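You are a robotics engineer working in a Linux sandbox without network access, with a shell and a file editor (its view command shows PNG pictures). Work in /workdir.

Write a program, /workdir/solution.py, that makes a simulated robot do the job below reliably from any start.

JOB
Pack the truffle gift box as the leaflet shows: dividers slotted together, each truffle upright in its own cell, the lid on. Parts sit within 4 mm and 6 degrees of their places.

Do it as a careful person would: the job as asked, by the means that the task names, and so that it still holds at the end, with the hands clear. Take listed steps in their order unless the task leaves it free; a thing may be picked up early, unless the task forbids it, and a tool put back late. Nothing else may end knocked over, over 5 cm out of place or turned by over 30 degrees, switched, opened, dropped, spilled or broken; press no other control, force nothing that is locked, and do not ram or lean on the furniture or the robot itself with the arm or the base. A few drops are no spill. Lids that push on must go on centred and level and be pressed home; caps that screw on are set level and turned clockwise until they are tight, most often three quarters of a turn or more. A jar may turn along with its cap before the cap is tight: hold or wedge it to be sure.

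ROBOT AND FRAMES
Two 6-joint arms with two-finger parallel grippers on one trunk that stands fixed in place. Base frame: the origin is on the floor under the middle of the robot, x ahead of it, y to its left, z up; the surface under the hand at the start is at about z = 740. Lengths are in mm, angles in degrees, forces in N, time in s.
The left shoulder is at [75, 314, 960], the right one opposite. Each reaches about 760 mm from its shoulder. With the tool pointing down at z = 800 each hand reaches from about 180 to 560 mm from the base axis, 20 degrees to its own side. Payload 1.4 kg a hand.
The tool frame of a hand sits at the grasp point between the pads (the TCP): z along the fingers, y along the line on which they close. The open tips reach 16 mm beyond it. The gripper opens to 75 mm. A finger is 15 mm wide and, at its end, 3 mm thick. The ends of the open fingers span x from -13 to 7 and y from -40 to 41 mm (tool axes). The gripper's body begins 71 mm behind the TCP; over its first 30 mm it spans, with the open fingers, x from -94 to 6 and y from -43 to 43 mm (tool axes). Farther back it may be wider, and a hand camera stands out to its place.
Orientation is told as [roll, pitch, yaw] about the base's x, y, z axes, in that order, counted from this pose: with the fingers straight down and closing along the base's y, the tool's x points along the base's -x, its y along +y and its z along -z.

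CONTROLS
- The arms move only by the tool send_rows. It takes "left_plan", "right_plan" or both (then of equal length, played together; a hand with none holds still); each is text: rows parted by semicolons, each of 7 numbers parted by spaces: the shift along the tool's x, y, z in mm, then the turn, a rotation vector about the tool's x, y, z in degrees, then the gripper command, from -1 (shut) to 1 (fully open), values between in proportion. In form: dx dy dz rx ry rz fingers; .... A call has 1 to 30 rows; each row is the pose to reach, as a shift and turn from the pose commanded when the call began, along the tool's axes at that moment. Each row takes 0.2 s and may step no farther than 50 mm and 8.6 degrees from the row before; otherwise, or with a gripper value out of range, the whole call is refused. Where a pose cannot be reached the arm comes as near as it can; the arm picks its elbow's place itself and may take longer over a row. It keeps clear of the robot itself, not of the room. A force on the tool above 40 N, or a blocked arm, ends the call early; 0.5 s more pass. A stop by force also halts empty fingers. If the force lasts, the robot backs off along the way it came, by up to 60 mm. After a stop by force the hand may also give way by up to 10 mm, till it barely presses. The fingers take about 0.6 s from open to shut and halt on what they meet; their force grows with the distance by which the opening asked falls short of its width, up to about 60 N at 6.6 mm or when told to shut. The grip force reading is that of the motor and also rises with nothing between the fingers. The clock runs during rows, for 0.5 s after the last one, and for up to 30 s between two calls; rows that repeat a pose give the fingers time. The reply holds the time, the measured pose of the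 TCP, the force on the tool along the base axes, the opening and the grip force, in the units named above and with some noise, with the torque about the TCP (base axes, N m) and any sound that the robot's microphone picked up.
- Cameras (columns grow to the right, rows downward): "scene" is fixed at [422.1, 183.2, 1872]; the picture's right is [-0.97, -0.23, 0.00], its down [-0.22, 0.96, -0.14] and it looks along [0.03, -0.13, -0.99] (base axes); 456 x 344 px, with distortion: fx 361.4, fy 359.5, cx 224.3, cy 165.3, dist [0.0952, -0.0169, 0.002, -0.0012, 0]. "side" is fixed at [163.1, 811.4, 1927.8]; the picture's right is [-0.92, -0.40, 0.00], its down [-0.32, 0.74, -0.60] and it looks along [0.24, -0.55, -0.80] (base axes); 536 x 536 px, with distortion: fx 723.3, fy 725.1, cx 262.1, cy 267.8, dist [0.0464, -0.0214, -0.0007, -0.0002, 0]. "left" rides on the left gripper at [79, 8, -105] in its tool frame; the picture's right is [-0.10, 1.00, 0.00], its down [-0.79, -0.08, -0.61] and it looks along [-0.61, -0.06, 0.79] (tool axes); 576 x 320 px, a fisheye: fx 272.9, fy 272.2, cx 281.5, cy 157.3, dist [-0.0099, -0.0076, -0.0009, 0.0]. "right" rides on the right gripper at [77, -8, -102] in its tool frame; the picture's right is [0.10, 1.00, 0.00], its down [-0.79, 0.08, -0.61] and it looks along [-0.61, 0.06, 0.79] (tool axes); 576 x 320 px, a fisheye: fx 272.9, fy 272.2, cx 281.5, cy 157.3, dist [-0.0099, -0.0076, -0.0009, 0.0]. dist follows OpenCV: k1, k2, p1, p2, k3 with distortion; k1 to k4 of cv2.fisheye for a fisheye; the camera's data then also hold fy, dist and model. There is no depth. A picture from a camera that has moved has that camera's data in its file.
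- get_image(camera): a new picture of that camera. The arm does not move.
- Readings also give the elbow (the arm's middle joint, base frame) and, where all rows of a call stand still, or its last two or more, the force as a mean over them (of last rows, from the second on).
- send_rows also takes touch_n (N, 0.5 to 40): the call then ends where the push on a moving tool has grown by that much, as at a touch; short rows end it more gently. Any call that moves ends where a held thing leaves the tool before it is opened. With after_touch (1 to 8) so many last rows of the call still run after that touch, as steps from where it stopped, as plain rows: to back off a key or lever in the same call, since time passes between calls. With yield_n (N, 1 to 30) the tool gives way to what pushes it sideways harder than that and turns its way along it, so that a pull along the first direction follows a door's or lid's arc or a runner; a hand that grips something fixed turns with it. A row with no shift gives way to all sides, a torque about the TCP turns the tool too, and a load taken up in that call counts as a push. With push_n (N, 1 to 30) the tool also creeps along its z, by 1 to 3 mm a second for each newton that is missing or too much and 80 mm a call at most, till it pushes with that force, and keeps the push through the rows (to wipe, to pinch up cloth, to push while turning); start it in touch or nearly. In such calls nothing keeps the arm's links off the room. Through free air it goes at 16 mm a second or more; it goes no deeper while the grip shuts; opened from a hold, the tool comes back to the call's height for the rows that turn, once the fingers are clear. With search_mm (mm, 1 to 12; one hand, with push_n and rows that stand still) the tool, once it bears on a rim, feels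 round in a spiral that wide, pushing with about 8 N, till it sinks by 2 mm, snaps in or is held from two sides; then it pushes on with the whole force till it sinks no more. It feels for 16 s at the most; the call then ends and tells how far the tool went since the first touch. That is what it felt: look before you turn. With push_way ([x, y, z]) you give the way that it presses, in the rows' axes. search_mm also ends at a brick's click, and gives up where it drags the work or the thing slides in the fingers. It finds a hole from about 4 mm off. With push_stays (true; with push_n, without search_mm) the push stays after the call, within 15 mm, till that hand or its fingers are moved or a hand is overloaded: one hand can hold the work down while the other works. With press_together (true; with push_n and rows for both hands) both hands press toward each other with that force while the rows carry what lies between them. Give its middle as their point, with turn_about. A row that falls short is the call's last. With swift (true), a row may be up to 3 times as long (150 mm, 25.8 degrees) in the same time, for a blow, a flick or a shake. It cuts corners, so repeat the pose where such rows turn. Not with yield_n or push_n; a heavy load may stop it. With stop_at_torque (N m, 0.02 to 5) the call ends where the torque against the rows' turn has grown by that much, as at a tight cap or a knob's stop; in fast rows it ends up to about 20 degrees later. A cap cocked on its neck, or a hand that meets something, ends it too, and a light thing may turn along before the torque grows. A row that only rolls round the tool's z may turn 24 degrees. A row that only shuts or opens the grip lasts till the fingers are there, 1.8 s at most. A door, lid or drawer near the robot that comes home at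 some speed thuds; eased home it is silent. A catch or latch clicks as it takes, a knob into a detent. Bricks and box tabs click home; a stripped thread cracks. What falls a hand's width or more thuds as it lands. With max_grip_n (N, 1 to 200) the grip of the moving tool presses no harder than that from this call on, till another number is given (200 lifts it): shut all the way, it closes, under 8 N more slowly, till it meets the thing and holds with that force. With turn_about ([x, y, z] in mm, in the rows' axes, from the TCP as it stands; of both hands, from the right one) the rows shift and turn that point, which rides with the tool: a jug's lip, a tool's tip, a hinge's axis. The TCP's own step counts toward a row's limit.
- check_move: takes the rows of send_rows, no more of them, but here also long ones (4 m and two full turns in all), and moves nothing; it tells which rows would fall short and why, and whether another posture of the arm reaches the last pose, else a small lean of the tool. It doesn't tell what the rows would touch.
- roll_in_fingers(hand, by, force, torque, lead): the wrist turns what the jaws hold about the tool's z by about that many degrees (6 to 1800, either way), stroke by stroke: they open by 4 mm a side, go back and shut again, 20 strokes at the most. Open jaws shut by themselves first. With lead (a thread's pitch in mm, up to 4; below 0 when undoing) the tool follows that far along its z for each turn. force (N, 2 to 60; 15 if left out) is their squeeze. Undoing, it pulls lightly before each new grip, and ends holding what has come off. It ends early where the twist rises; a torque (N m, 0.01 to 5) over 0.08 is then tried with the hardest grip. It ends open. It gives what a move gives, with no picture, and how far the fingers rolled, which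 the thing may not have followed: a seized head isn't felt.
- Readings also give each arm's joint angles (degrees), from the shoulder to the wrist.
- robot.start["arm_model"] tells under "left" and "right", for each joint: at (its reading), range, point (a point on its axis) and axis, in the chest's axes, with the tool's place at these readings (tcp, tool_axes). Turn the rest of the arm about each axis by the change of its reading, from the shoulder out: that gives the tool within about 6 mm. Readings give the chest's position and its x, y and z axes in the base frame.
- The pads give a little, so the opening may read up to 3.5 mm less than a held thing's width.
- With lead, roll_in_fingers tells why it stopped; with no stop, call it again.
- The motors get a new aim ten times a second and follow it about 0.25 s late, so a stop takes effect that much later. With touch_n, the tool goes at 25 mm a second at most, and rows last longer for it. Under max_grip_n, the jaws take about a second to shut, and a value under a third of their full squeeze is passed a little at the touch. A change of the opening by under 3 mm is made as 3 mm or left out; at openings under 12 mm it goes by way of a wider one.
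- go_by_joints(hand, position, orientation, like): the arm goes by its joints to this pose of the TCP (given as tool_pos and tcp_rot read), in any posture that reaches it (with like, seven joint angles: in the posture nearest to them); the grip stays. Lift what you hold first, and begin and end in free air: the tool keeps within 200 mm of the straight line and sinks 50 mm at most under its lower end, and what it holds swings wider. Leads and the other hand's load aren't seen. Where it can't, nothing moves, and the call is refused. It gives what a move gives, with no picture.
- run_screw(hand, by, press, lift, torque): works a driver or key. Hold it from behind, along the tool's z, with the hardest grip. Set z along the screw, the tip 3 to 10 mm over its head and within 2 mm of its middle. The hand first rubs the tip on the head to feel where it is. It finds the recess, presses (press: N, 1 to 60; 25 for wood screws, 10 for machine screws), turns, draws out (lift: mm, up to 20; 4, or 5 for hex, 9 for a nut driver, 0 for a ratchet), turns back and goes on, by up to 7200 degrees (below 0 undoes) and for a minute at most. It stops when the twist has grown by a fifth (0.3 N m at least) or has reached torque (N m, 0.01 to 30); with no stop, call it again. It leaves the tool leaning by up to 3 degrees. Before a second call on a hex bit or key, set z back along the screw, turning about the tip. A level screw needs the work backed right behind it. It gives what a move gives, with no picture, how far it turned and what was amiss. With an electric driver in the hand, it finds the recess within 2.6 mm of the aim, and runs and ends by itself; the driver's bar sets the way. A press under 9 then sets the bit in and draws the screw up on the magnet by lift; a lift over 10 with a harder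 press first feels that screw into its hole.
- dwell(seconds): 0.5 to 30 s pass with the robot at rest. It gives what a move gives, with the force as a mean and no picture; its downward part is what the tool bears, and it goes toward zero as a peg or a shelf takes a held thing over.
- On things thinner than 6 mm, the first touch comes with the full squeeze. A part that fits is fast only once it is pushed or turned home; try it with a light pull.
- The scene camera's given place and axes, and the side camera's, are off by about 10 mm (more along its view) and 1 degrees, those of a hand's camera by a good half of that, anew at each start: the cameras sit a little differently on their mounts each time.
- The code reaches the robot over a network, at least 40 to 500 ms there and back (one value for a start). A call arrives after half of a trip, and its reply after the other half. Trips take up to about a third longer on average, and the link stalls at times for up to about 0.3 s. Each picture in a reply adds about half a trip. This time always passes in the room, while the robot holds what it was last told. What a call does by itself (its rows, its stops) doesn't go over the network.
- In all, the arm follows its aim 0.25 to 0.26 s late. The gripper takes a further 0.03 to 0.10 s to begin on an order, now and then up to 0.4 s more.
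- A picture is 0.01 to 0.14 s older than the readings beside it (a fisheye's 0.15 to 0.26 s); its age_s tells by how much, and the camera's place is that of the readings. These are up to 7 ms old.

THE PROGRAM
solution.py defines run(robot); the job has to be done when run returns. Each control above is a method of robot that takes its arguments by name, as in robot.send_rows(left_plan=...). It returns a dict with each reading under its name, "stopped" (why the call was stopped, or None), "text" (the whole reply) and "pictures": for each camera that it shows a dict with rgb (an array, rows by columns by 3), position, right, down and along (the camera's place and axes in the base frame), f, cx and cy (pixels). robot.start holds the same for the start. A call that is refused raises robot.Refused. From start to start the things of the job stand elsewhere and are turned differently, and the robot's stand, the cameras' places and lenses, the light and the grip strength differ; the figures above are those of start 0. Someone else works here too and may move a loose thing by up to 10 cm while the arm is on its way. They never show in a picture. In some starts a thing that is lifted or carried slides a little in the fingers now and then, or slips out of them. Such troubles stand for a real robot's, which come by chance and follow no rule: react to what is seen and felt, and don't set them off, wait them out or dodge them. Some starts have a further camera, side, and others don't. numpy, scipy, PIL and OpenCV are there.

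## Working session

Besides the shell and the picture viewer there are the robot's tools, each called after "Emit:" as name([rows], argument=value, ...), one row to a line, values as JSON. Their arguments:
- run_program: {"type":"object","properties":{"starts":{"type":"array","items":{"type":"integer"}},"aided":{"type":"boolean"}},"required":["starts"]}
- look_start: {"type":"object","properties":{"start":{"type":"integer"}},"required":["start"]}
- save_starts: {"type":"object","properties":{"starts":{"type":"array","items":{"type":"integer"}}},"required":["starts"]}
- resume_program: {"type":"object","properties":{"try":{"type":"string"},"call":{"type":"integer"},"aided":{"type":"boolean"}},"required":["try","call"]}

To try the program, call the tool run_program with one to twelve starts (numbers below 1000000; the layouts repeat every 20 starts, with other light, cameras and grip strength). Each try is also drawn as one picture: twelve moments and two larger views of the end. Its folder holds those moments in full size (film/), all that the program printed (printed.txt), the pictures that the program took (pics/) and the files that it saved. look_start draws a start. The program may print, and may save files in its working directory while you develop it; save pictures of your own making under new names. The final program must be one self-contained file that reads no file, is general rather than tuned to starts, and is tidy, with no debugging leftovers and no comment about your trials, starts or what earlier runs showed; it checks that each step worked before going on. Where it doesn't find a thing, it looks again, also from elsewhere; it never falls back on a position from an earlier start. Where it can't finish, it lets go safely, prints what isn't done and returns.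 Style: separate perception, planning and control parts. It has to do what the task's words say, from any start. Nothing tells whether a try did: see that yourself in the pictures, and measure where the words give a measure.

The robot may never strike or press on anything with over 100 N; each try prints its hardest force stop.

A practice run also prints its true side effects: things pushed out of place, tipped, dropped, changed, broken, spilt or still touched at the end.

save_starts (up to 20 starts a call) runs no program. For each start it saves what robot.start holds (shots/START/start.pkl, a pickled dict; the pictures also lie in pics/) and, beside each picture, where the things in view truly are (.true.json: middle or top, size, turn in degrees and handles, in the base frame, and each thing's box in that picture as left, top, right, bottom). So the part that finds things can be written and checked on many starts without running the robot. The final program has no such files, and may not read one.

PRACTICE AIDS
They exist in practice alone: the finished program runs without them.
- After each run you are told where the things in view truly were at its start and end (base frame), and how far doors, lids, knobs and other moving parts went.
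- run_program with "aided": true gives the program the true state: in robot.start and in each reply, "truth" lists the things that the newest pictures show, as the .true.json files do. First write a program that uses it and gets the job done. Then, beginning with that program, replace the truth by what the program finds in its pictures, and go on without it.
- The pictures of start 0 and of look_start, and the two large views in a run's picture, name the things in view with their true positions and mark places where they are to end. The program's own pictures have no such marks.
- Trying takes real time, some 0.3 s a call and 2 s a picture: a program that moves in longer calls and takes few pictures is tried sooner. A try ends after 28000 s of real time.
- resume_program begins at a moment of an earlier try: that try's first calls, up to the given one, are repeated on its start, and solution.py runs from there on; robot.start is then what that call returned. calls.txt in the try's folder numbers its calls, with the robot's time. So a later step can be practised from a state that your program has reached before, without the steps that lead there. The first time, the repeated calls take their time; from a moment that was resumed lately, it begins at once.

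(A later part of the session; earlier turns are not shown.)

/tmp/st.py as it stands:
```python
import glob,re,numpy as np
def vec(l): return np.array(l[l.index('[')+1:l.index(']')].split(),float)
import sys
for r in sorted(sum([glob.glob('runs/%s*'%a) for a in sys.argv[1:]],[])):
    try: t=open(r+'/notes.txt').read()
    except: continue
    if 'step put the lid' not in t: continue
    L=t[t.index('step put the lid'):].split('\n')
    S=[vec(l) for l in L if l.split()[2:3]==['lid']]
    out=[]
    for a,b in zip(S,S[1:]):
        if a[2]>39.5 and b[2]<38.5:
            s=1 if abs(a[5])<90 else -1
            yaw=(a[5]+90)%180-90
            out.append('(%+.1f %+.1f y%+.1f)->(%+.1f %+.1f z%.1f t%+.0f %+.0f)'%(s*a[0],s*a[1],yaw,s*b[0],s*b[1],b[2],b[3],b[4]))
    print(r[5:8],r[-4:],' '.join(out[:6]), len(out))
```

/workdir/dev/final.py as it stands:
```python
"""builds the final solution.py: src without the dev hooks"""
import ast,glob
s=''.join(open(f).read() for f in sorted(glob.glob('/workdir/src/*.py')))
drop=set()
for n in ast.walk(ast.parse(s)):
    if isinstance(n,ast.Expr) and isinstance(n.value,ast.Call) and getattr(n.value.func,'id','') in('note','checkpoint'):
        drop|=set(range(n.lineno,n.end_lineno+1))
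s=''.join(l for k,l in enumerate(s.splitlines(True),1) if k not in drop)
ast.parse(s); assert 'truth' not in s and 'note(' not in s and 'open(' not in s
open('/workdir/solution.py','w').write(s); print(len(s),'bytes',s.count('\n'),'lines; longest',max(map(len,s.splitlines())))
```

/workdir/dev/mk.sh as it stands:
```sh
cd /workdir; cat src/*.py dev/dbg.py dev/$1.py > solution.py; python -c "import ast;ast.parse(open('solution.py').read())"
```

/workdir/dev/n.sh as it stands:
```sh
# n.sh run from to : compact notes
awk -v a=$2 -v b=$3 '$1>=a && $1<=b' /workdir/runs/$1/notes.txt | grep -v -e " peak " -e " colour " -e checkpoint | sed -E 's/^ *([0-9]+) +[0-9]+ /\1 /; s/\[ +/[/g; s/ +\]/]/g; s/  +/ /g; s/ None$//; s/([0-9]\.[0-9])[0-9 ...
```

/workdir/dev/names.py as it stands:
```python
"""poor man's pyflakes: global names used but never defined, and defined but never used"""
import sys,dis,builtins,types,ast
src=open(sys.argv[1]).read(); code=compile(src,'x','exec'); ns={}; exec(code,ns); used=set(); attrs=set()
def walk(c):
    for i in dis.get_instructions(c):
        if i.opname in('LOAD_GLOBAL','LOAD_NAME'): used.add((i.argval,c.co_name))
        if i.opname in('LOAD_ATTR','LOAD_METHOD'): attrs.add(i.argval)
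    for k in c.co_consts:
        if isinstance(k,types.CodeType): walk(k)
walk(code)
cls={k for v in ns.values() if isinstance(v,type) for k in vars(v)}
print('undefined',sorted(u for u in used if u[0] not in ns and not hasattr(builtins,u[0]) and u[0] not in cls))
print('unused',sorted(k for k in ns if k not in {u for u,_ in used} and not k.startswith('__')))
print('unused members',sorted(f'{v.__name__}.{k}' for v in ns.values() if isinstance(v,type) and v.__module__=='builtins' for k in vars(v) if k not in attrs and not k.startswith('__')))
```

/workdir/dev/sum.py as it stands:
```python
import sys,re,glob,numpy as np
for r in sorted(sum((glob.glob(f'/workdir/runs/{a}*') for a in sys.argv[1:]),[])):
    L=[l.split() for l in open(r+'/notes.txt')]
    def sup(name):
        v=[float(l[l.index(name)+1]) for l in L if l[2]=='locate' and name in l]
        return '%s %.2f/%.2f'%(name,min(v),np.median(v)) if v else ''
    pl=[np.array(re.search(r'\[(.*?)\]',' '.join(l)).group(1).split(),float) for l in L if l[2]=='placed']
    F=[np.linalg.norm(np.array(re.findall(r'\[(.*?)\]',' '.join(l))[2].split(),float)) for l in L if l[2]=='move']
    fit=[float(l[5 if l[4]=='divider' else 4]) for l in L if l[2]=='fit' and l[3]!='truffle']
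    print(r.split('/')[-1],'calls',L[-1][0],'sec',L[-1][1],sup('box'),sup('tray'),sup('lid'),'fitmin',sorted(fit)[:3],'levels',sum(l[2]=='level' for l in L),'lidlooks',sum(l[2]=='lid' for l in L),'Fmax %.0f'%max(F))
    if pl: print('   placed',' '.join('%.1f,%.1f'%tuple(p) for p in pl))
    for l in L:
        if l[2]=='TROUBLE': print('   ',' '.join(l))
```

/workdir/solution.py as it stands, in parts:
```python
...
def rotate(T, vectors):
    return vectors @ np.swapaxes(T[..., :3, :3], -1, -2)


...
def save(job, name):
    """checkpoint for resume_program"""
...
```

```bash
cd /workdir; sh dev/n.sh 052_start4006 33 999 190 | grep -E "^[0-9]+ (step|through|inspect|centred|TROUBLE|lid|knob) "; echo; a=$(grep "step take the lid off" runs/052_start4006/notes.txt | awk '{print $1}'); sh dev/n.sh 052_start4006 $a $((a+22)) 120 | grep -E " (move|locate) "
```

```text
33 step check the truffles under the lid
37 through -0.2,+2.4 -0.4,-2.5 +3.3,+4.9 +4.9,+0.5 +0.4,+5.5 +2.2,-1.0 +0.2,-3.0 +4.8,+4.1 -0.2,+3.0 +0.3,-0.5 +0.7,-3.2 +6.7,+5.5
37 step take the lid off again
45 knob [-0.1 1.1 -0.5 0.1 0.0 0.1]
52 step check the truffles
57 inspect +0.7,+1.7 +0.1,-2.8 +2.5,+4.8 +4.7,+0.5 +0.2,+5.7 +2.4,-1.0 +0.8,-3.3 +4.0,+4.3 -0.6,+3.1 +0.8,-0.9 +1.2,-3.4 +6.7,+5.8
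72 centred [0.3 -0.6] []
87 centred [4.8 5.0] []
103 centred [0.6 0.2] []
120 centred [0.6 0.8] []
136 centred [0.3 -1.6] []
152 centred [1.1 1.1] []
165 centred [3.6 2.9] []
177 centred [-1.6 1.3] []
192 centred [1.1 1.1] []
205 centred [5.4 4.2] []
209 inspect +0.7,+1.5 +0.4,-1.3 +5.3,+6.1 +1.1,+0.4 +0.8,+0.9 +0.1,-1.2 +1.1,+1.3 +3.9,+2.5 -1.1,+1.0 +0.6,-1.1 +1.2,+1.1 +4.8,+4.4
222 centred [3.8 4.6] []
235 centred [0.3 2.2] []
251 centred [-0.0 4.4] []
255 inspect +0.7,+1.6 +0.2,-1.3 +4.6,+9.3 +1.3,+0.4 +0.9,+0.8 +0.1,-1.2 +1.0,+1.2 +0.5,+2.4 -1.0,+0.9 +0.6,-1.0 +1.2,+0.9 -0.8,+4.7
271 centred [1.9 4.9] []
289 centred [-1.5 0.8] []
293 inspect +0.6,+1.7 +0.2,-1.2 +2.9,+4.3 +1.3,+0.5 +0.8,+0.8 +0.1,-1.3 +1.0,+1.4 +0.5,+2.4 -1.1,+1.1 +0.5,-1.0 +1.1,+0.9 -1.1,+0.5
305 centred [2.7 0.9] []
305 TROUBLE check the truffles a truffle stays off its place
313 inspect +0.6,+1.6 +0.3,-1.2 +3.1,+0.9 +1.5,+0.3 +0.8,+0.8 +0.2,-1.3 +1.0,+1.3 +0.6,+2.4 -1.2,+1.0 +0.6,-1.0 +1.1,+1.0 -1.0,+0.5
328 centred [1.8 0.2] []
332 inspect +0.7,+1.6 +0.2,-1.2 +0.6,+0.7 +1.5,+0.4 +1.0,+0.9 +0.1,-1.2 +1.0,+1.1 +0.5,+2.5 -1.0,+1.0 +0.6,-1.0 +1.1,+1.0 -0.9,+0.5
332 step match the arms
338 step put the lid on
346 knob [-0.1 0.7 0.7 0.1 -0.0 0.1]
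353 lid [0.7 0.6 59.7 -1.1 0.4 -179.0] [] []
358 lid [1.8 0.6 40.7 0.3 -0.0 179.4] [] []
363 lid [0.7 0.3 43. -0.0 -0.0 179.8] [] []
368 lid [0.8 -1.9 43.1 0.3 -0. -179.7] [] []
373 lid [-0.1 -0.7 44.2 -0.0 0.1 -179.6] [] []
375 lid [-0.9 -1.7 30.3 0.2 -0.2 180.] [] []
380 lid [-2.3 -1.2 30.4 0.2 -0.2 179.5] [] []
380 step check the truffles under the lid
385 through +0.6,+1.8 +0.5,-0.9 +2.8,-0.0 +1.7,+0.5 +1.8,+0.9 +0.6,-1.3 +1.4,+1.4 +0.5,+0.9 +1.2,-0.9 +1.5,+1.3 +0.7,+0.6

37 locate left box 0.7 [2.4 -1.1 0.0 -0.8 -0.0 0.5]
38 move left [280.9 309.8 869.3] [0.9 -0.1 -0.7 0.2 -0.3 0.3] [0.2 -0.7 -0.4] 74.90
39 move right [359.6 -38.7 849.6] [1.0 -1.3 -0.3 -0.0 0.3 -0.6] [-2. -3. 0.2] 74.90
40 locate right lid 0.9 [-2.5 5.8 1.3 0.5 -0.2 -0.3]
41 move right [408.5 12.9 840.8] [-0.9 0.3 0.8 -0.0 0.2 0.7] [-2.6 -3.6 0.4] 48.00
42 locate right lid 0.9 [0.2 0.5 -0.2 -0.2 -0.0 0.2]
43 move right [408.7 12.4 826.1] [-0.1 -0.3 1.1 0.0 -0.0 0.3] [1.1 -1. 2.5] 48.00
44 move right [408.4 12.3 805.2] [-0.4 -0.4 0.1 -0.1 0.2 0.1] [-2.3 -3.2 1.1] 48.00
45 locate right lid 0.8 [-0.3 -0.4 -0. -0.1 0.0 -0.0]
46 move right [409.2 13.2 804.6] [0.5 0.6 -0.4 0.1 -0.0 -0.1] [-2. -3.2 0.7] 22.60
47 move right [407.7 11.7 825.2] [-0.9 -0.8 -3.9 -0.2 0.3 -0.1] [0.2 -0.3 -2.1] 22.60
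48 move right [278.2 13.9 903.7] [-0.4 1.3 -3.3 0.3 0.4 -0.0] [2. 3.2 -1.1] 22.60
49 move right [651. -280.2 853.3] [-1.0 -2.6 3.3 -0. -0.1 -0.7] [-8.2 0.2 -2.] 22.60
50 move right [650.2 -279.9 786.0] [-1.8 -2.3 3.5 -0.0 -0.0 -0.5] [-0.6 0.6 0.7] 22.60
51 move right [651.7 -279.8 786.4] [-0.3 -2.2 3.9 -0.0 -0.3 -0.4] [-6.7 0.5 1.4] 30.40
52 move right [652.5 -279.5 845.0] [0.4 -1.9 2.5 -0.0 -0.5 -0.4] [4.6 0.1 0.1] 30.40
53 move right [279.2 -310.6 870.7] [-0.7 -0.6 0.7 -0.5 -0.3 -0.4] [3. 1.2 0.6] 30.40
54 move left [430.4 62.5 842.5] [-0.4 -0.6 2.4 -0.2 -0.1 0.1] [-3.6 3.1 -0.3] 74.90
55 locate left box 0.7 [-1.1 -0.0 -0. 1.9 0.1 -0.6]
56 move left [373.4 -6.2 839.7] [-1.5 -0.0 -0.2 -0.1 0.3 -0.2] [-1.1 1.1 -1.3] 74.90
57 locate left box 0.8 [2.0 -0. 0.4 -1.8 -0.6 0.4]
58 move left [456.0 77.4 826.2] [0.1 -1.6 0.5 -0. -0.1 0.2] [-2. 0.8 0.3] 30.00
59 locate left box 0.7 [-4.2 1.1 0.0 1.6 0.6 -0.3]
```

```bash
cd /workdir; rm -f runs/05[12]*/cp_*; sh dev/mk.sh e8; python dev/names.py solution.py | head -1; cp -r src old/src_053; df -h /workdir | tail -1
```

```text
undefined [('_s', '<module>')]
/dev/vda        252G  5.1G   77G   7% /
```

Emit:
run_program(starts=[4000,4010,4011,4012,4013,4014,4015,4016,4017,4018])

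```text
start 4000: the program ran to its end; ended at 965 s after 605 calls; force stops 0; side effects: none; picture: runs/053_start4000/film.png
truly, at the start (base frame, mm): gift box middle [569.0, -40.0, 759.0], turned -92.0 degrees; long divider middle [658.0, 350.0, 759.0], turned -90.0 degrees; long divider middle [698.0, 350.0, 759.0], turned -90.0 degrees; short divider middle [448.0, -275.0, 759.0], turned -90.0 degrees; short divider middle [483.0, -275.0, 759.0], turned -90.0 degrees; short divider middle [518.0, -275.0, 759.0], turned -90.0 degrees; carob truffle middle [468.0, 437.0, 763.0], turned -90.0 degrees; carob truffle middle [468.0, 379.0, 763.0], turned -90.0 degrees; carob truffle middle [468.0, 321.0, 763.0], turned -90.0 degrees; carob truffle middle [468.0, 263.0, 763.0], turned -90.0 degrees; coconut truffle middle [528.0, 437.0, 763.0], turned -90.0 degrees; coconut truffle middle [528.0, 379.0, 763.0], turned -90.0 degrees; coconut truffle middle [528.0, 321.0, 763.0], turned -90.0 degrees; coconut truffle middle [528.0, 263.0, 763.0], turned -90.0 degrees; raspberry truffle middle [588.0, 437.0, 763.0], turned -90.0 degrees; raspberry truffle middle [588.0, 379.0, 763.0], turned -90.0 degrees
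truly, at the end (base frame, mm): gift box middle [410.0, 21.0, 759.0], turned -87.0 degrees; long divider middle [431.0, 22.0, 756.0], turned -87.0 degrees; long divider middle [389.0, 19.0, 756.0], turned -87.0 degrees; short divider middle [410.0, 21.0, 756.0], turned -176.0 degrees; short divider middle [413.0, -22.0, 756.0], turned -176.0 degrees; short divider middle [408.0, 63.0, 756.0], turned -175.0 degrees; carob truffle middle [366.0, 82.0, 760.0], turned -114.0 degrees; carob truffle middle [371.0, -44.0, 760.0], turned -104.0 degrees; carob truffle middle [448.0, 86.0, 760.0], turned -90.0 degrees; carob truffle middle [455.0, -40.0, 760.0], turned -78.0 degrees; coconut truffle middle [367.0, 39.0, 760.0], turned -109.0 degrees; coconut truffle middle [452.0, 3.0, 760.0], turned -101.0 degrees; coconut truffle middle [407.0, 82.0, 760.0], turned 179.0 degrees; coconut truffle middle [414.0, -43.0, 760.0], turned -170.0 degrees; raspberry truffle middle [369.0, -3.0, 760.0], turned -106.0 degrees; raspberry truffle middle [450.0, 45.0, 760.0], turned -99.0 degrees

start 4010: the program ran to its end; ended at 916 s after 542 calls; force stops 0; side effects: none; picture: runs/053_start4010/film.png
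truly, at the start (base frame, mm): gift box middle [564.0, 57.0, 759.0], turned -99.0 degrees; long divider middle [658.0, 350.0, 759.0], turned -90.0 degrees; long divider middle [698.0, 350.0, 759.0], turned -90.0 degrees; short divider middle [448.0, -275.0, 759.0], turned -90.0 degrees; short divider middle [483.0, -275.0, 759.0], turned -90.0 degrees; short divider middle [518.0, -275.0, 759.0], turned -90.0 degrees; carob truffle middle [468.0, 437.0, 763.0], turned -90.0 degrees; carob truffle middle [468.0, 379.0, 763.0], turned -90.0 degrees; carob truffle middle [468.0, 321.0, 763.0], turned -90.0 degrees; carob truffle middle [468.0, 263.0, 763.0], turned -90.0 degrees; coconut truffle middle [528.0, 437.0, 763.0], turned -90.0 degrees; coconut truffle middle [528.0, 379.0, 763.0], turned -90.0 degrees; coconut truffle middle [528.0, 321.0, 763.0], turned -90.0 degrees; coconut truffle middle [528.0, 263.0, 763.0], turned -90.0 degrees; raspberry truffle middle [588.0, 437.0, 763.0], turned -90.0 degrees; raspberry truffle middle [588.0, 379.0, 763.0], turned -90.0 degrees
truly, at the end (base frame, mm): gift box middle [398.0, 14.0, 759.0], turned -92.0 degrees; long divider middle [377.0, 16.0, 756.0], turned -92.0 degrees; long divider middle [420.0, 14.0, 756.0], turned -92.0 degrees; short divider middle [398.0, 15.0, 756.0], turned 176.0 degrees; short divider middle [400.0, 57.0, 756.0], turned 178.0 degrees; short divider middle [397.0, -28.0, 756.0], turned 178.0 degrees; carob truffle middle [438.0, -50.0, 760.0], turned -122.0 degrees; carob truffle middle [443.0, 76.0, 760.0], turned -112.0 degrees; carob truffle middle [355.0, -46.0, 760.0], turned -103.0 degrees; carob truffle middle [361.0, 80.0, 760.0], turned -88.0 degrees; coconut truffle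 middle [440.0, -8.0, 760.0], turned -118.0 degrees; coconut truffle middle [357.0, 38.0, 760.0], turned -108.0 degrees; coconut truffle middle [396.0, -48.0, 760.0], turned 171.0 degrees; coconut truffle middle [401.0, 76.0, 760.0], turned -178.0 degrees; raspberry truffle middle [440.0, 35.0, 760.0], turned -113.0 degrees; raspberry truffle middle [356.0, -4.0, 760.0], turned -107.0 degrees

start 4011: the program ran to its end; ended at 994 s after 642 calls; force stops 0; side effects: none; picture: runs/053_start4011/film.png
truly, at the start (base frame, mm): gift box middle [564.0, -16.0, 759.0], turned -63.0 degrees; long divider middle [658.0, 350.0, 759.0], turned -90.0 degrees; long divider middle [698.0, 350.0, 759.0], turned -90.0 degrees; short divider middle [448.0, -275.0, 759.0], turned -90.0 degrees; short divider middle [483.0, -275.0, 759.0], turned -90.0 degrees; short divider middle [518.0, -275.0, 759.0], turned -90.0 degrees; carob truffle middle [468.0, 437.0, 763.0], turned -90.0 degrees; carob truffle middle [468.0, 379.0, 763.0], turned -90.0 degrees; carob truffle middle [468.0, 321.0, 763.0], turned -90.0 degrees; carob truffle middle [468.0, 263.0, 763.0], turned -90.0 degrees; coconut truffle middle [528.0, 437.0, 763.0], turned -90.0 degrees; coconut truffle middle [528.0, 379.0, 763.0], turned -90.0 degrees; coconut truffle middle [528.0, 321.0, 763.0], turned -90.0 degrees; coconut truffle middle [528.0, 263.0, 763.0], turned -90.0 degrees; raspberry truffle middle [588.0, 437.0, 763.0], turned -90.0 degrees; raspberry truffle middle [588.0, 379.0, 763.0], turned -90.0 degrees
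truly, at the end (base frame, mm): gift box middle [409.0, 21.0, 759.0], turned -87.0 degrees; long divider middle [431.0, 23.0, 756.0], turned -87.0 degrees; long divider middle [388.0, 20.0, 756.0], turned -87.0 degrees; short divider middle [409.0, 22.0, 756.0], turned -177.0 degrees; short divider middle [412.0, -21.0, 756.0], turned -177.0 degrees; short divider middle [407.0, 64.0, 756.0], turned -177.0 degrees; carob truffle middle [364.0, 83.0, 760.0], turned -114.0 degrees; carob truffle middle [372.0, -44.0, 760.0], turned -103.0 degrees; carob truffle middle [449.0, 88.0, 760.0], turned -101.0 degrees; carob truffle middle [454.0, -39.0, 760.0], turned -81.0 degrees; coconut truffle middle [367.0, 40.0, 760.0], turned -110.0 degrees; coconut truffle middle [452.0, 3.0, 760.0], turned -102.0 degrees; coconut truffle middle [406.0, 83.0, 760.0], turned 178.0 degrees; coconut truffle middle [412.0, -40.0, 760.0], turned -172.0 degrees; raspberry truffle middle [370.0, -3.0, 760.0], turned -104.0 degrees; raspberry truffle middle [450.0, 45.0, 760.0], turned -100.0 degrees

start 4012: the program ran to its end; ended at 851 s after 606 calls; force stops 0; side effects: none; picture: runs/053_start4012/film.png
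truly, at the start (base frame, mm): gift box middle [570.0, 30.0, 759.0], turned -72.0 degrees; long divider middle [658.0, 350.0, 759.0], turned -90.0 degrees; long divider middle [698.0, 350.0, 759.0], turned -90.0 degrees; short divider middle [448.0, -275.0, 759.0], turned -90.0 degrees; short divider middle [483.0, -275.0, 759.0], turned -90.0 degrees; short divider middle [518.0, -275.0, 759.0], turned -90.0 degrees; carob truffle middle [468.0, 437.0, 763.0], turned -90.0 degrees; carob truffle middle [468.0, 379.0, 763.0], turned -90.0 degrees; carob truffle middle [468.0, 321.0, 763.0], turned -90.0 degrees; carob truffle middle [468.0, 263.0, 763.0], turned -90.0 degrees; coconut truffle middle [528.0, 437.0, 763.0], turned -90.0 degrees; coconut truffle middle [528.0, 379.0, 763.0], turned -90.0 degrees; coconut truffle middle [528.0, 321.0, 763.0], turned -90.0 degrees; coconut truffle middle [528.0, 263.0, 763.0], turned -90.0 degrees; raspberry truffle middle [588.0, 437.0, 763.0], turned -90.0 degrees; raspberry truffle middle [588.0, 379.0, 763.0], turned -90.0 degrees
truly, at the end (base frame, mm): gift box middle [411.0, 21.0, 759.0], turned -88.0 degrees; long divider middle [432.0, 21.0, 756.0], turned -89.0 degrees; long divider middle [390.0, 20.0, 756.0], turned -88.0 degrees; short divider middle [411.0, 21.0, 756.0], turned -179.0 degrees; short divider middle [412.0, -22.0, 756.0], turned -179.0 degrees; short divider middle [410.0, 63.0, 756.0], turned -178.0 degrees; carob truffle middle [369.0, 84.0, 760.0], turned -118.0 degrees; carob truffle middle [371.0, -43.0, 760.0], turned -107.0 degrees; carob truffle middle [452.0, 87.0, 760.0], turned -95.0 degrees; carob truffle middle [454.0, -41.0, 760.0], turned -84.0 degrees; coconut truffle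 middle [369.0, 40.0, 760.0], turned -112.0 degrees; coconut truffle middle [454.0, 1.0, 760.0], turned -103.0 degrees; coconut truffle middle [410.0, 83.0, 760.0], turned 175.0 degrees; coconut truffle middle [413.0, -41.0, 760.0], turned -174.0 degrees; raspberry truffle middle [370.0, -1.0, 760.0], turned -108.0 degrees; raspberry truffle middle [452.0, 43.0, 760.0], turned -103.0 degrees

start 4013: the program ran to its end; ended at 814 s after 560 calls; force stops 0; side effects: none; picture: runs/053_start4013/film.png
truly, at the start (base frame, mm): gift box middle [558.0, 17.0, 759.0], turned -55.0 degrees; long divider middle [658.0, 350.0, 759.0], turned -90.0 degrees; long divider middle [698.0, 350.0, 759.0], turned -90.0 degrees; short divider middle [448.0, -275.0, 759.0], turned -90.0 degrees; short divider middle [483.0, -275.0, 759.0], turned -90.0 degrees; short divider middle [518.0, -275.0, 759.0], turned -90.0 degrees; carob truffle middle [468.0, 437.0, 763.0], turned -90.0 degrees; carob truffle middle [468.0, 379.0, 763.0], turned -90.0 degrees; carob truffle middle [468.0, 321.0, 763.0], turned -90.0 degrees; carob truffle middle [468.0, 263.0, 763.0], turned -90.0 degrees; coconut truffle middle [528.0, 437.0, 763.0], turned -90.0 degrees; coconut truffle middle [528.0, 379.0, 763.0], turned -90.0 degrees; coconut truffle middle [528.0, 321.0, 763.0], turned -90.0 degrees; coconut truffle middle [528.0, 263.0, 763.0], turned -90.0 degrees; raspberry truffle middle [588.0, 437.0, 763.0], turned -90.0 degrees; raspberry truffle middle [588.0, 379.0, 763.0], turned -90.0 degrees
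truly, at the end (base frame, mm): gift box middle [402.0, 21.0, 759.0], turned -89.0 degrees; long divider middle [423.0, 21.0, 756.0], turned -89.0 degrees; long divider middle [381.0, 21.0, 756.0], turned -89.0 degrees; short divider middle [402.0, 21.0, 756.0], turned -179.0 degrees; short divider middle [402.0, -21.0, 756.0], turned 179.0 degrees; short divider middle [402.0, 63.0, 756.0], turned -179.0 degrees; carob truffle middle [360.0, 85.0, 760.0], turned -120.0 degrees; carob truffle middle [361.0, -42.0, 760.0], turned -107.0 degrees; carob truffle middle [443.0, 86.0, 760.0], turned -98.0 degrees; carob truffle middle [444.0, -42.0, 760.0], turned -85.0 degrees; coconut truffle middle [361.0, 41.0, 760.0], turned -113.0 degrees; coconut truffle middle [443.0, -1.0, 760.0], turned -105.0 degrees; coconut truffle middle [401.0, 84.0, 760.0], turned 176.0 degrees; coconut truffle middle [403.0, -41.0, 760.0], turned -175.0 degrees; raspberry truffle middle [360.0, 0.0, 760.0], turned -106.0 degrees; raspberry truffle middle [443.0, 43.0, 760.0], turned -103.0 degrees

start 4014: the program ran to its end; ended at 953 s after 570 calls; force stops 0; side effects: none; picture: runs/053_start4014/film.png
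truly, at the start (base frame, mm): gift box middle [556.0, 30.0, 759.0], turned -98.0 degrees; long divider middle [658.0, 350.0, 759.0], turned -90.0 degrees; long divider middle [698.0, 350.0, 759.0], turned -90.0 degrees; short divider middle [448.0, -275.0, 759.0], turned -90.0 degrees; short divider middle [483.0, -275.0, 759.0], turned -90.0 degrees; short divider middle [518.0, -275.0, 759.0], turned -90.0 degrees; carob truffle middle [468.0, 437.0, 763.0], turned -90.0 degrees; carob truffle middle [468.0, 379.0, 763.0], turned -90.0 degrees; carob truffle middle [468.0, 321.0, 763.0], turned -90.0 degrees; carob truffle middle [468.0, 263.0, 763.0], turned -90.0 degrees; coconut truffle middle [528.0, 437.0, 763.0], turned -90.0 degrees; coconut truffle middle [528.0, 379.0, 763.0], turned -90.0 degrees; coconut truffle middle [528.0, 321.0, 763.0], turned -90.0 degrees; coconut truffle middle [528.0, 263.0, 763.0], turned -90.0 degrees; raspberry truffle middle [588.0, 437.0, 763.0], turned -90.0 degrees; raspberry truffle middle [588.0, 379.0, 763.0], turned -90.0 degrees
truly, at the end (base frame, mm): gift box middle [408.0, 13.0, 759.0], turned -88.0 degrees; long divider middle [387.0, 12.0, 756.0], turned -88.0 degrees; long divider middle [429.0, 14.0, 756.0], turned -88.0 degrees; short divider middle [408.0, 13.0, 756.0], turned -178.0 degrees; short divider middle [406.0, 55.0, 756.0], turned -177.0 degrees; short divider middle [410.0, -29.0, 756.0], turned -178.0 degrees; carob truffle middle [453.0, -48.0, 760.0], turned -119.0 degrees; carob truffle middle [448.0, 78.0, 760.0], turned -106.0 degrees; carob truffle middle [370.0, -51.0, 760.0], turned -100.0 degrees; carob truffle middle [365.0, 75.0, 760.0], turned -84.0 degrees; coconut truffle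 middle [451.0, -6.0, 760.0], turned -105.0 degrees; coconut truffle middle [365.0, 34.0, 760.0], turned -103.0 degrees; coconut truffle middle [410.0, -50.0, 760.0], turned 175.0 degrees; coconut truffle middle [406.0, 75.0, 760.0], turned -174.0 degrees; raspberry truffle middle [447.0, 36.0, 760.0], turned -108.0 degrees; raspberry truffle middle [368.0, -10.0, 760.0], turned -102.0 degrees
Trouble (put the lid on): the right arm was stopped: stopped in row 4 (right hand): the held thing left the tool; the commanded pose is now the measured one

start 4015: the program ran to its end; ended at 943 s after 620 calls; force stops 0; side effects: none; picture: runs/053_start4015/film.png
truly, at the start (base frame, mm): gift box middle [576.0, 33.0, 759.0], turned -86.0 degrees; long divider middle [658.0, 350.0, 759.0], turned -90.0 degrees; long divider middle [698.0, 350.0, 759.0], turned -90.0 degrees; short divider middle [448.0, -275.0, 759.0], turned -90.0 degrees; short divider middle [483.0, -275.0, 759.0], turned -90.0 degrees; short divider middle [518.0, -275.0, 759.0], turned -90.0 degrees; carob truffle middle [468.0, 437.0, 763.0], turned -90.0 degrees; carob truffle middle [468.0, 379.0, 763.0], turned -90.0 degrees; carob truffle middle [468.0, 321.0, 763.0], turned -90.0 degrees; carob truffle middle [468.0, 263.0, 763.0], turned -90.0 degrees; coconut truffle middle [528.0, 437.0, 763.0], turned -90.0 degrees; coconut truffle middle [528.0, 379.0, 763.0], turned -90.0 degrees; coconut truffle middle [528.0, 321.0, 763.0], turned -90.0 degrees; coconut truffle middle [528.0, 263.0, 763.0], turned -90.0 degrees; raspberry truffle middle [588.0, 437.0, 763.0], turned -90.0 degrees; raspberry truffle middle [588.0, 379.0, 763.0], turned -90.0 degrees
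truly, at the end (base frame, mm): gift box middle [415.0, 14.0, 759.0], turned -87.0 degrees; long divider middle [436.0, 15.0, 756.0], turned -87.0 degrees; long divider middle [393.0, 13.0, 756.0], turned -87.0 degrees; short divider middle [415.0, 14.0, 756.0], turned -178.0 degrees; short divider middle [417.0, -28.0, 756.0], turned -177.0 degrees; short divider middle [412.0, 57.0, 756.0], turned -177.0 degrees; carob truffle middle [371.0, 76.0, 760.0], turned -117.0 degrees; carob truffle middle [377.0, -51.0, 760.0], turned -104.0 degrees; carob truffle middle [454.0, 80.0, 760.0], turned -101.0 degrees; carob truffle middle [461.0, -46.0, 760.0], turned -79.0 degrees; coconut truffle middle [372.0, 32.0, 760.0], turned -111.0 degrees; coconut truffle middle [457.0, -4.0, 760.0], turned -102.0 degrees; coconut truffle middle [412.0, 76.0, 760.0], turned 177.0 degrees; coconut truffle middle [419.0, -49.0, 760.0], turned -172.0 degrees; raspberry truffle middle [374.0, -8.0, 760.0], turned -107.0 degrees; raspberry truffle middle [454.0, 38.0, 760.0], turned -101.0 degrees
Trouble (calibrate the left arm): lost sight of the box

start 4016: the program ran to its end; ended at 973 s after 546 calls; force stops 0; side effects: none; picture: runs/053_start4016/film.png
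truly, at the start (base frame, mm): gift box middle [552.0, -4.0, 759.0], turned -70.0 degrees; long divider middle [658.0, 350.0, 759.0], turned -90.0 degrees; long divider middle [698.0, 350.0, 759.0], turned -90.0 degrees; short divider middle [448.0, -275.0, 759.0], turned -90.0 degrees; short divider middle [483.0, -275.0, 759.0], turned -90.0 degrees; short divider middle [518.0, -275.0, 759.0], turned -90.0 degrees; carob truffle middle [468.0, 437.0, 763.0], turned -90.0 degrees; carob truffle middle [468.0, 379.0, 763.0], turned -90.0 degrees; carob truffle middle [468.0, 321.0, 763.0], turned -90.0 degrees; carob truffle middle [468.0, 263.0, 763.0], turned -90.0 degrees; coconut truffle middle [528.0, 437.0, 763.0], turned -90.0 degrees; coconut truffle middle [528.0, 379.0, 763.0], turned -90.0 degrees; coconut truffle middle [528.0, 321.0, 763.0], turned -90.0 degrees; coconut truffle middle [528.0, 263.0, 763.0], turned -90.0 degrees; raspberry truffle middle [588.0, 437.0, 763.0], turned -90.0 degrees; raspberry truffle middle [588.0, 379.0, 763.0], turned -90.0 degrees
truly, at the end (base frame, mm): gift box middle [412.0, 14.0, 759.0], turned -88.0 degrees; long divider middle [433.0, 16.0, 756.0], turned -88.0 degrees; long divider middle [391.0, 14.0, 756.0], turned -87.0 degrees; short divider middle [412.0, 14.0, 756.0], turned -178.0 degrees; short divider middle [414.0, -28.0, 756.0], turned -177.0 degrees; short divider middle [410.0, 57.0, 756.0], turned -176.0 degrees; carob truffle middle [367.0, 76.0, 760.0], turned -115.0 degrees; carob truffle middle [375.0, -51.0, 760.0], turned -105.0 degrees; carob truffle middle [450.0, 80.0, 760.0], turned -93.0 degrees; carob truffle middle [458.0, -47.0, 760.0], turned -81.0 degrees; coconut truffle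 middle [370.0, 35.0, 760.0], turned -109.0 degrees; coconut truffle middle [455.0, -4.0, 760.0], turned -102.0 degrees; coconut truffle middle [409.0, 76.0, 760.0], turned 177.0 degrees; coconut truffle middle [416.0, -49.0, 760.0], turned -172.0 degrees; raspberry truffle middle [371.0, -7.0, 760.0], turned -107.0 degrees; raspberry truffle middle [453.0, 39.0, 760.0], turned -100.0 degrees

start 4017: the program ran to its end; ended at 960 s after 594 calls; force stops 0; side effects: none; picture: runs/053_start4017/film.png
truly, at the start (base frame, mm): gift box middle [552.0, -11.0, 759.0], turned -89.0 degrees; long divider middle [658.0, 350.0, 759.0], turned -90.0 degrees; long divider middle [698.0, 350.0, 759.0], turned -90.0 degrees; short divider middle [448.0, -275.0, 759.0], turned -90.0 degrees; short divider middle [483.0, -275.0, 759.0], turned -90.0 degrees; short divider middle [518.0, -275.0, 759.0], turned -90.0 degrees; carob truffle middle [468.0, 437.0, 763.0], turned -90.0 degrees; carob truffle middle [468.0, 379.0, 763.0], turned -90.0 degrees; carob truffle middle [468.0, 321.0, 763.0], turned -90.0 degrees; carob truffle middle [468.0, 263.0, 763.0], turned -90.0 degrees; coconut truffle middle [528.0, 437.0, 763.0], turned -90.0 degrees; coconut truffle middle [528.0, 379.0, 763.0], turned -90.0 degrees; coconut truffle middle [528.0, 321.0, 763.0], turned -90.0 degrees; coconut truffle middle [528.0, 263.0, 763.0], turned -90.0 degrees; raspberry truffle middle [588.0, 437.0, 763.0], turned -90.0 degrees; raspberry truffle middle [588.0, 379.0, 763.0], turned -90.0 degrees
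truly, at the end (base frame, mm): gift box middle [408.0, 14.0, 759.0], turned -89.0 degrees; long divider middle [430.0, 14.0, 756.0], turned -89.0 degrees; long divider middle [387.0, 13.0, 756.0], turned -89.0 degrees; short divider middle [409.0, 14.0, 756.0], turned -179.0 degrees; short divider middle [409.0, -29.0, 756.0], turned -179.0 degrees; short divider middle [407.0, 56.0, 756.0], turned -178.0 degrees; carob truffle middle [366.0, 76.0, 760.0], turned -118.0 degrees; carob truffle middle [368.0, -50.0, 760.0], turned -107.0 degrees; carob truffle middle [451.0, 78.0, 760.0], turned -95.0 degrees; carob truffle middle [452.0, -49.0, 760.0], turned -85.0 degrees; coconut truffle middle [366.0, 34.0, 760.0], turned -111.0 degrees; coconut truffle middle [451.0, -6.0, 760.0], turned -104.0 degrees; coconut truffle middle [406.0, 77.0, 760.0], turned 172.0 degrees; coconut truffle middle [410.0, -49.0, 760.0], turned -175.0 degrees; raspberry truffle middle [366.0, -8.0, 760.0], turned -108.0 degrees; raspberry truffle middle [449.0, 36.0, 760.0], turned -102.0 degrees

start 4018: the program ran to its end; ended at 902 s after 533 calls; force stops 0; side effects: none; picture: runs/053_start4018/film.png
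truly, at the start (base frame, mm): gift box middle [548.0, 24.0, 759.0], turned -110.0 degrees; long divider middle [654.0, 345.0, 759.0], turned -91.0 degrees; long divider middle [694.0, 344.0, 759.0], turned -91.0 degrees; short divider middle [448.0, -275.0, 759.0], turned -90.0 degrees; short divider middle [483.0, -275.0, 759.0], turned -90.0 degrees; short divider middle [518.0, -275.0, 759.0], turned -90.0 degrees; carob truffle middle [466.0, 436.0, 763.0], turned -91.0 degrees; carob truffle middle [465.0, 378.0, 763.0], turned -91.0 degrees; carob truffle middle [464.0, 320.0, 763.0], turned -91.0 degrees; carob truffle middle [462.0, 262.0, 763.0], turned -91.0 degrees; coconut truffle middle [526.0, 435.0, 763.0], turned -91.0 degrees; coconut truffle middle [525.0, 377.0, 763.0], turned -91.0 degrees; coconut truffle middle [524.0, 319.0, 763.0], turned -91.0 degrees; coconut truffle middle [522.0, 261.0, 763.0], turned -91.0 degrees; raspberry truffle middle [586.0, 433.0, 763.0], turned -91.0 degrees; raspberry truffle middle [585.0, 375.0, 763.0], turned -91.0 degrees
truly, at the end (base frame, mm): gift box middle [410.0, 22.0, 759.0], turned -90.0 degrees; long divider middle [389.0, 23.0, 756.0], turned -90.0 degrees; long divider middle [431.0, 23.0, 756.0], turned -90.0 degrees; short divider middle [410.0, 22.0, 756.0], turned -180.0 degrees; short divider middle [410.0, 65.0, 756.0], turned -179.0 degrees; short divider middle [410.0, -20.0, 756.0], turned -179.0 degrees; carob truffle middle [452.0, -40.0, 760.0], turned -114.0 degrees; carob truffle middle [452.0, 85.0, 760.0], turned -107.0 degrees; carob truffle middle [369.0, -41.0, 760.0], turned -95.0 degrees; carob truffle middle [369.0, 85.0, 760.0], turned -84.0 degrees; coconut truffle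 middle [452.0, 2.0, 760.0], turned -113.0 degrees; coconut truffle middle [369.0, 44.0, 760.0], turned -105.0 degrees; coconut truffle middle [410.0, -40.0, 760.0], turned 175.0 degrees; coconut truffle middle [409.0, 84.0, 760.0], turned -175.0 degrees; raspberry truffle middle [452.0, 43.0, 760.0], turned -110.0 degrees; raspberry truffle middle [368.0, 2.0, 760.0], turned -102.0 degrees
```

```bash
cd /workdir; python dev/sum.py 053 | grep -v placed | cut -c1-200 | sed -E 's/tray.*fitmin/fitmin/'; python /tmp/st.py 053 2>/dev/null | cut -c1-330; for r in runs/053*; do python - $r <<'E'
import sys,re,numpy as np
L=open(sys.argv[1]+'/notes.txt').read().split('\n')
def last(tag):
    l=[x for x in L if x.split()[2:3]==[tag]][-1]; return np.array([[float(v) for v in p.split(',')] for p in l.split()[3:]])
a,b=last('inspect'),last('through')
lid=[x for x in L if x.split()[2:3]==['lid']][-1]
print(sys.argv[1][-4:],'inspect max %.1f'%np.linalg.norm(a,axis=1).max(),'through n=%d max %.1f'%(len(b),np.linalg.norm(b,axis=1).max()),re.sub(' +',' ',lid[lid.index('['):lid.index(']')+1]))
E
done
```

```text
053_start4000 calls 605 sec 1329 box 0.55/0.85 fitmin [0.16, 0.16, 0.17] levels 5 lidlooks 17 Fmax 24
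053_start4010 calls 542 sec 1222 box 0.71/0.87 fitmin [0.08, 0.09, 0.1] levels 5 lidlooks 6 Fmax 19
053_start4011 calls 642 sec 1393 box 0.61/0.82 fitmin [0.18, 0.21, 0.22] levels 5 lidlooks 12 Fmax 23
053_start4012 calls 606 sec 1209 box 0.70/0.85 fitmin [0.2, 0.22, 0.22] levels 6 lidlooks 7 Fmax 21
053_start4013 calls 560 sec 1128 box 0.70/0.85 fitmin [0.14, 0.15, 0.19] levels 5 lidlooks 5 Fmax 21
053_start4014 calls 570 sec 1312 box 0.72/0.87 fitmin [0.17, 0.17, 0.18] levels 5 lidlooks 5 Fmax 21
    524 1186 TROUBLE put the lid on the right arm was stopped: stopped in row 4 (right hand): the held thing left the tool; the commanded pose is now the measured one
053_start4015 calls 620 sec 1322 box 0.39/0.85 fitmin [0.04, 0.1, 0.12] levels 5 lidlooks 5 Fmax 22
    22 36 TROUBLE calibrate the left arm lost sight of the box
053_start4016 calls 546 sec 1320 box 0.71/0.88 fitmin [0.12, 0.13, 0.13] levels 5 lidlooks 7 Fmax 22
053_start4017 calls 594 sec 1345 box 0.67/0.88 fitmin [0.13, 0.17, 0.17] levels 6 lidlooks 5 Fmax 20
053_start4018 calls 533 sec 1219 box 0.61/0.84 fitmin [0.12, 0.12, 0.12] levels 5 lidlooks 4 Fmax 20
053 4000 (+0.3 +1.3 y+0.4)->(+2.3 +0.5 z35.1 t+0 +6) (-0.7 +1.5 y+0.1)->(+2.3 -2.0 z34.5 t-0 -6) (-0.8 +0.5 y-0.4)->(+0.8 +1.2 z30.1 t+0 -0) 3
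053 4010 (-1.0 +0.5 y-0.1)->(-0.0 +0.1 z30.9 t+0 -0) 1
053 4011 (-0.5 +1.8 y+0.2)->(+1.2 +0.3 z35.0 t-0 -6) (-0.5 +1.9 y+0.3)->(+1.5 +1.6 z31.1 t+1 -0) 2
053 4012 (-0.1 +0.1 y-0.0)->(+0.7 +0.4 z31.2 t-0 -0) 1
053 4013 (-0.1 +0.1 y+0.0)->(+0.5 +0.8 z30.6 t-0 -0) 1
053 4014 (-0.9 +0.7 y-0.1)->(-0.2 +1.0 z30.8 t-0 -0) 1
053 4015 (-1.0 +0.3 y-0.2)->(+0.1 +0.5 z31.1 t+0 +0) 1
053 4016 (+0.4 +0.8 y-0.0)->(+0.6 -0.0 z30.5 t-0 +0) 1
053 4017 (-0.7 +1.0 y+0.2)->(+0.3 +0.2 z31.0 t+1 +0) 1
053 4018 (-0.1 +0.4 y-0.1)->(+0.4 +0.0 z30.9 t-0 -0) 1
4000 inspect max 1.8 through n=12 max 3.0 [ -1.53 -0.66 30.24 0.53 -0.48 179.3 ]
4010 inspect max 2.0 through n=12 max 2.2 [-0.2 -0.1 30.69 0.25 -0.08 0.09]
4011 inspect max 2.3 through n=12 max 3.0 [ -1.09 -1.22 30.56 0.2 -0.12 179.77]
4012 inspect max 2.0 through n=12 max 2.3 [ -0.62 -0.39 31.15 -0.45 -0.3 -179.82]
4013 inspect max 1.8 through n=12 max 2.2 [ -0.3 -0.21 30.36 -0.28 -0.39 -179.99]
4014 inspect max 2.3 through n=12 max 2.7 [-0.4 1.02 30.65 0.02 -0.2 -0. ]
4015 inspect max 2.3 through n=12 max 2.2 [ -0.23 -0.36 31.1 0.45 0.1 179.94]
4016 inspect max 1.9 through n=12 max 2.5 [ -0.74 -0.22 30.55 -0.33 0.07 -179.87]
4017 inspect max 1.6 through n=12 max 2.0 [ -0.43 0.87 30.3 -0.11 -0.11 -179.87]
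4018 inspect max 1.6 through n=12 max 1.7 [ 0.71 -0.62 30.88 -0.05 -0.23 -0.08]
```

```bash
cd /workdir; cat > dev/ends.py <<'E'
import sys,glob
from PIL import Image, ImageDraw
rs=sorted(sum((glob.glob(f'/workdir/runs/{a}*') for a in sys.argv[1:]),[]))
W=Image.new('RGB',(380*5,290*((len(rs)+4)//5)))
for k,r in enumerate(rs):
    f=sorted(glob.glob(r+'/pics/*_left.png'),key=lambda p:int(p.split('/')[-1].split('_')[0]))[-1]
    i=Image.open(f).rotate(180).crop((60,30,440,320)); ImageDraw.Draw(i).text((4,4),r.split('start')[-1],fill='yellow',font_size=18); W.paste(i,(380*(k%5),290*(k//5)))
W.save('/tmp/a.png')
E
python dev/ends.py 053; python dev/final.py; python dev/names.py solution.py; cp solution.py old/final_054.py; sed -n '/^def take_lid/,/^def watch_box/p;/^def jolted_truffles/,/^class Packer/p' solution.py
```

```text
106810 bytes 2365 lines; longest 125
undefined []
unused ['run']
unused members []
def take_lid(arm, site):
    site.pose = facing(site.pose, 90)
    site.home = site.pose if site.home is None else site.home
    arm.attend(site)
    grip = hover_over(arm, site, lambda: knob_grip(arm, (site.pose, site.home)), (35,), 48)
    arm.move(shift(z=20) @ site.pose @ grip)
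    arm.settle(site.pose @ grip, within=1.5)
    hand = arm.eye.hand_in(arm.see(site, NEAR, keep=False))
    lid = Thing("lid", LID, np.eye(4))
    lid.held = centred(inverse(hand), (0, 0, KNOB_FOOT))
    arm.grip(site, lid, 45)
    arm.rise(24, step=6, rest=0, touching=True)
    arm.move(shift(-130, 0, 78) @ arm.goal, step=15)
    check_grip(arm)


def watch_box(arm, box):
def jolted_truffles(arm, box):
    """Looks through the lid's panes, and returns the truffles that are off their places."""
    lid = Thing("lid", LID_FRAME, lid_seat(box))
    box.things.append(lid)
    try:
        views = look_into(arm, box)
        seen = [truffle for truffle in box.truffles if box.fit(truffle, views, (3, 3, 1)) > 0.55]
    finally:
        box.things.remove(lid)
    return [truffle for truffle in seen if min(apart(truffle.place, place) for _, place in TRUFFLES) > JOLTED]


class Packer:
```

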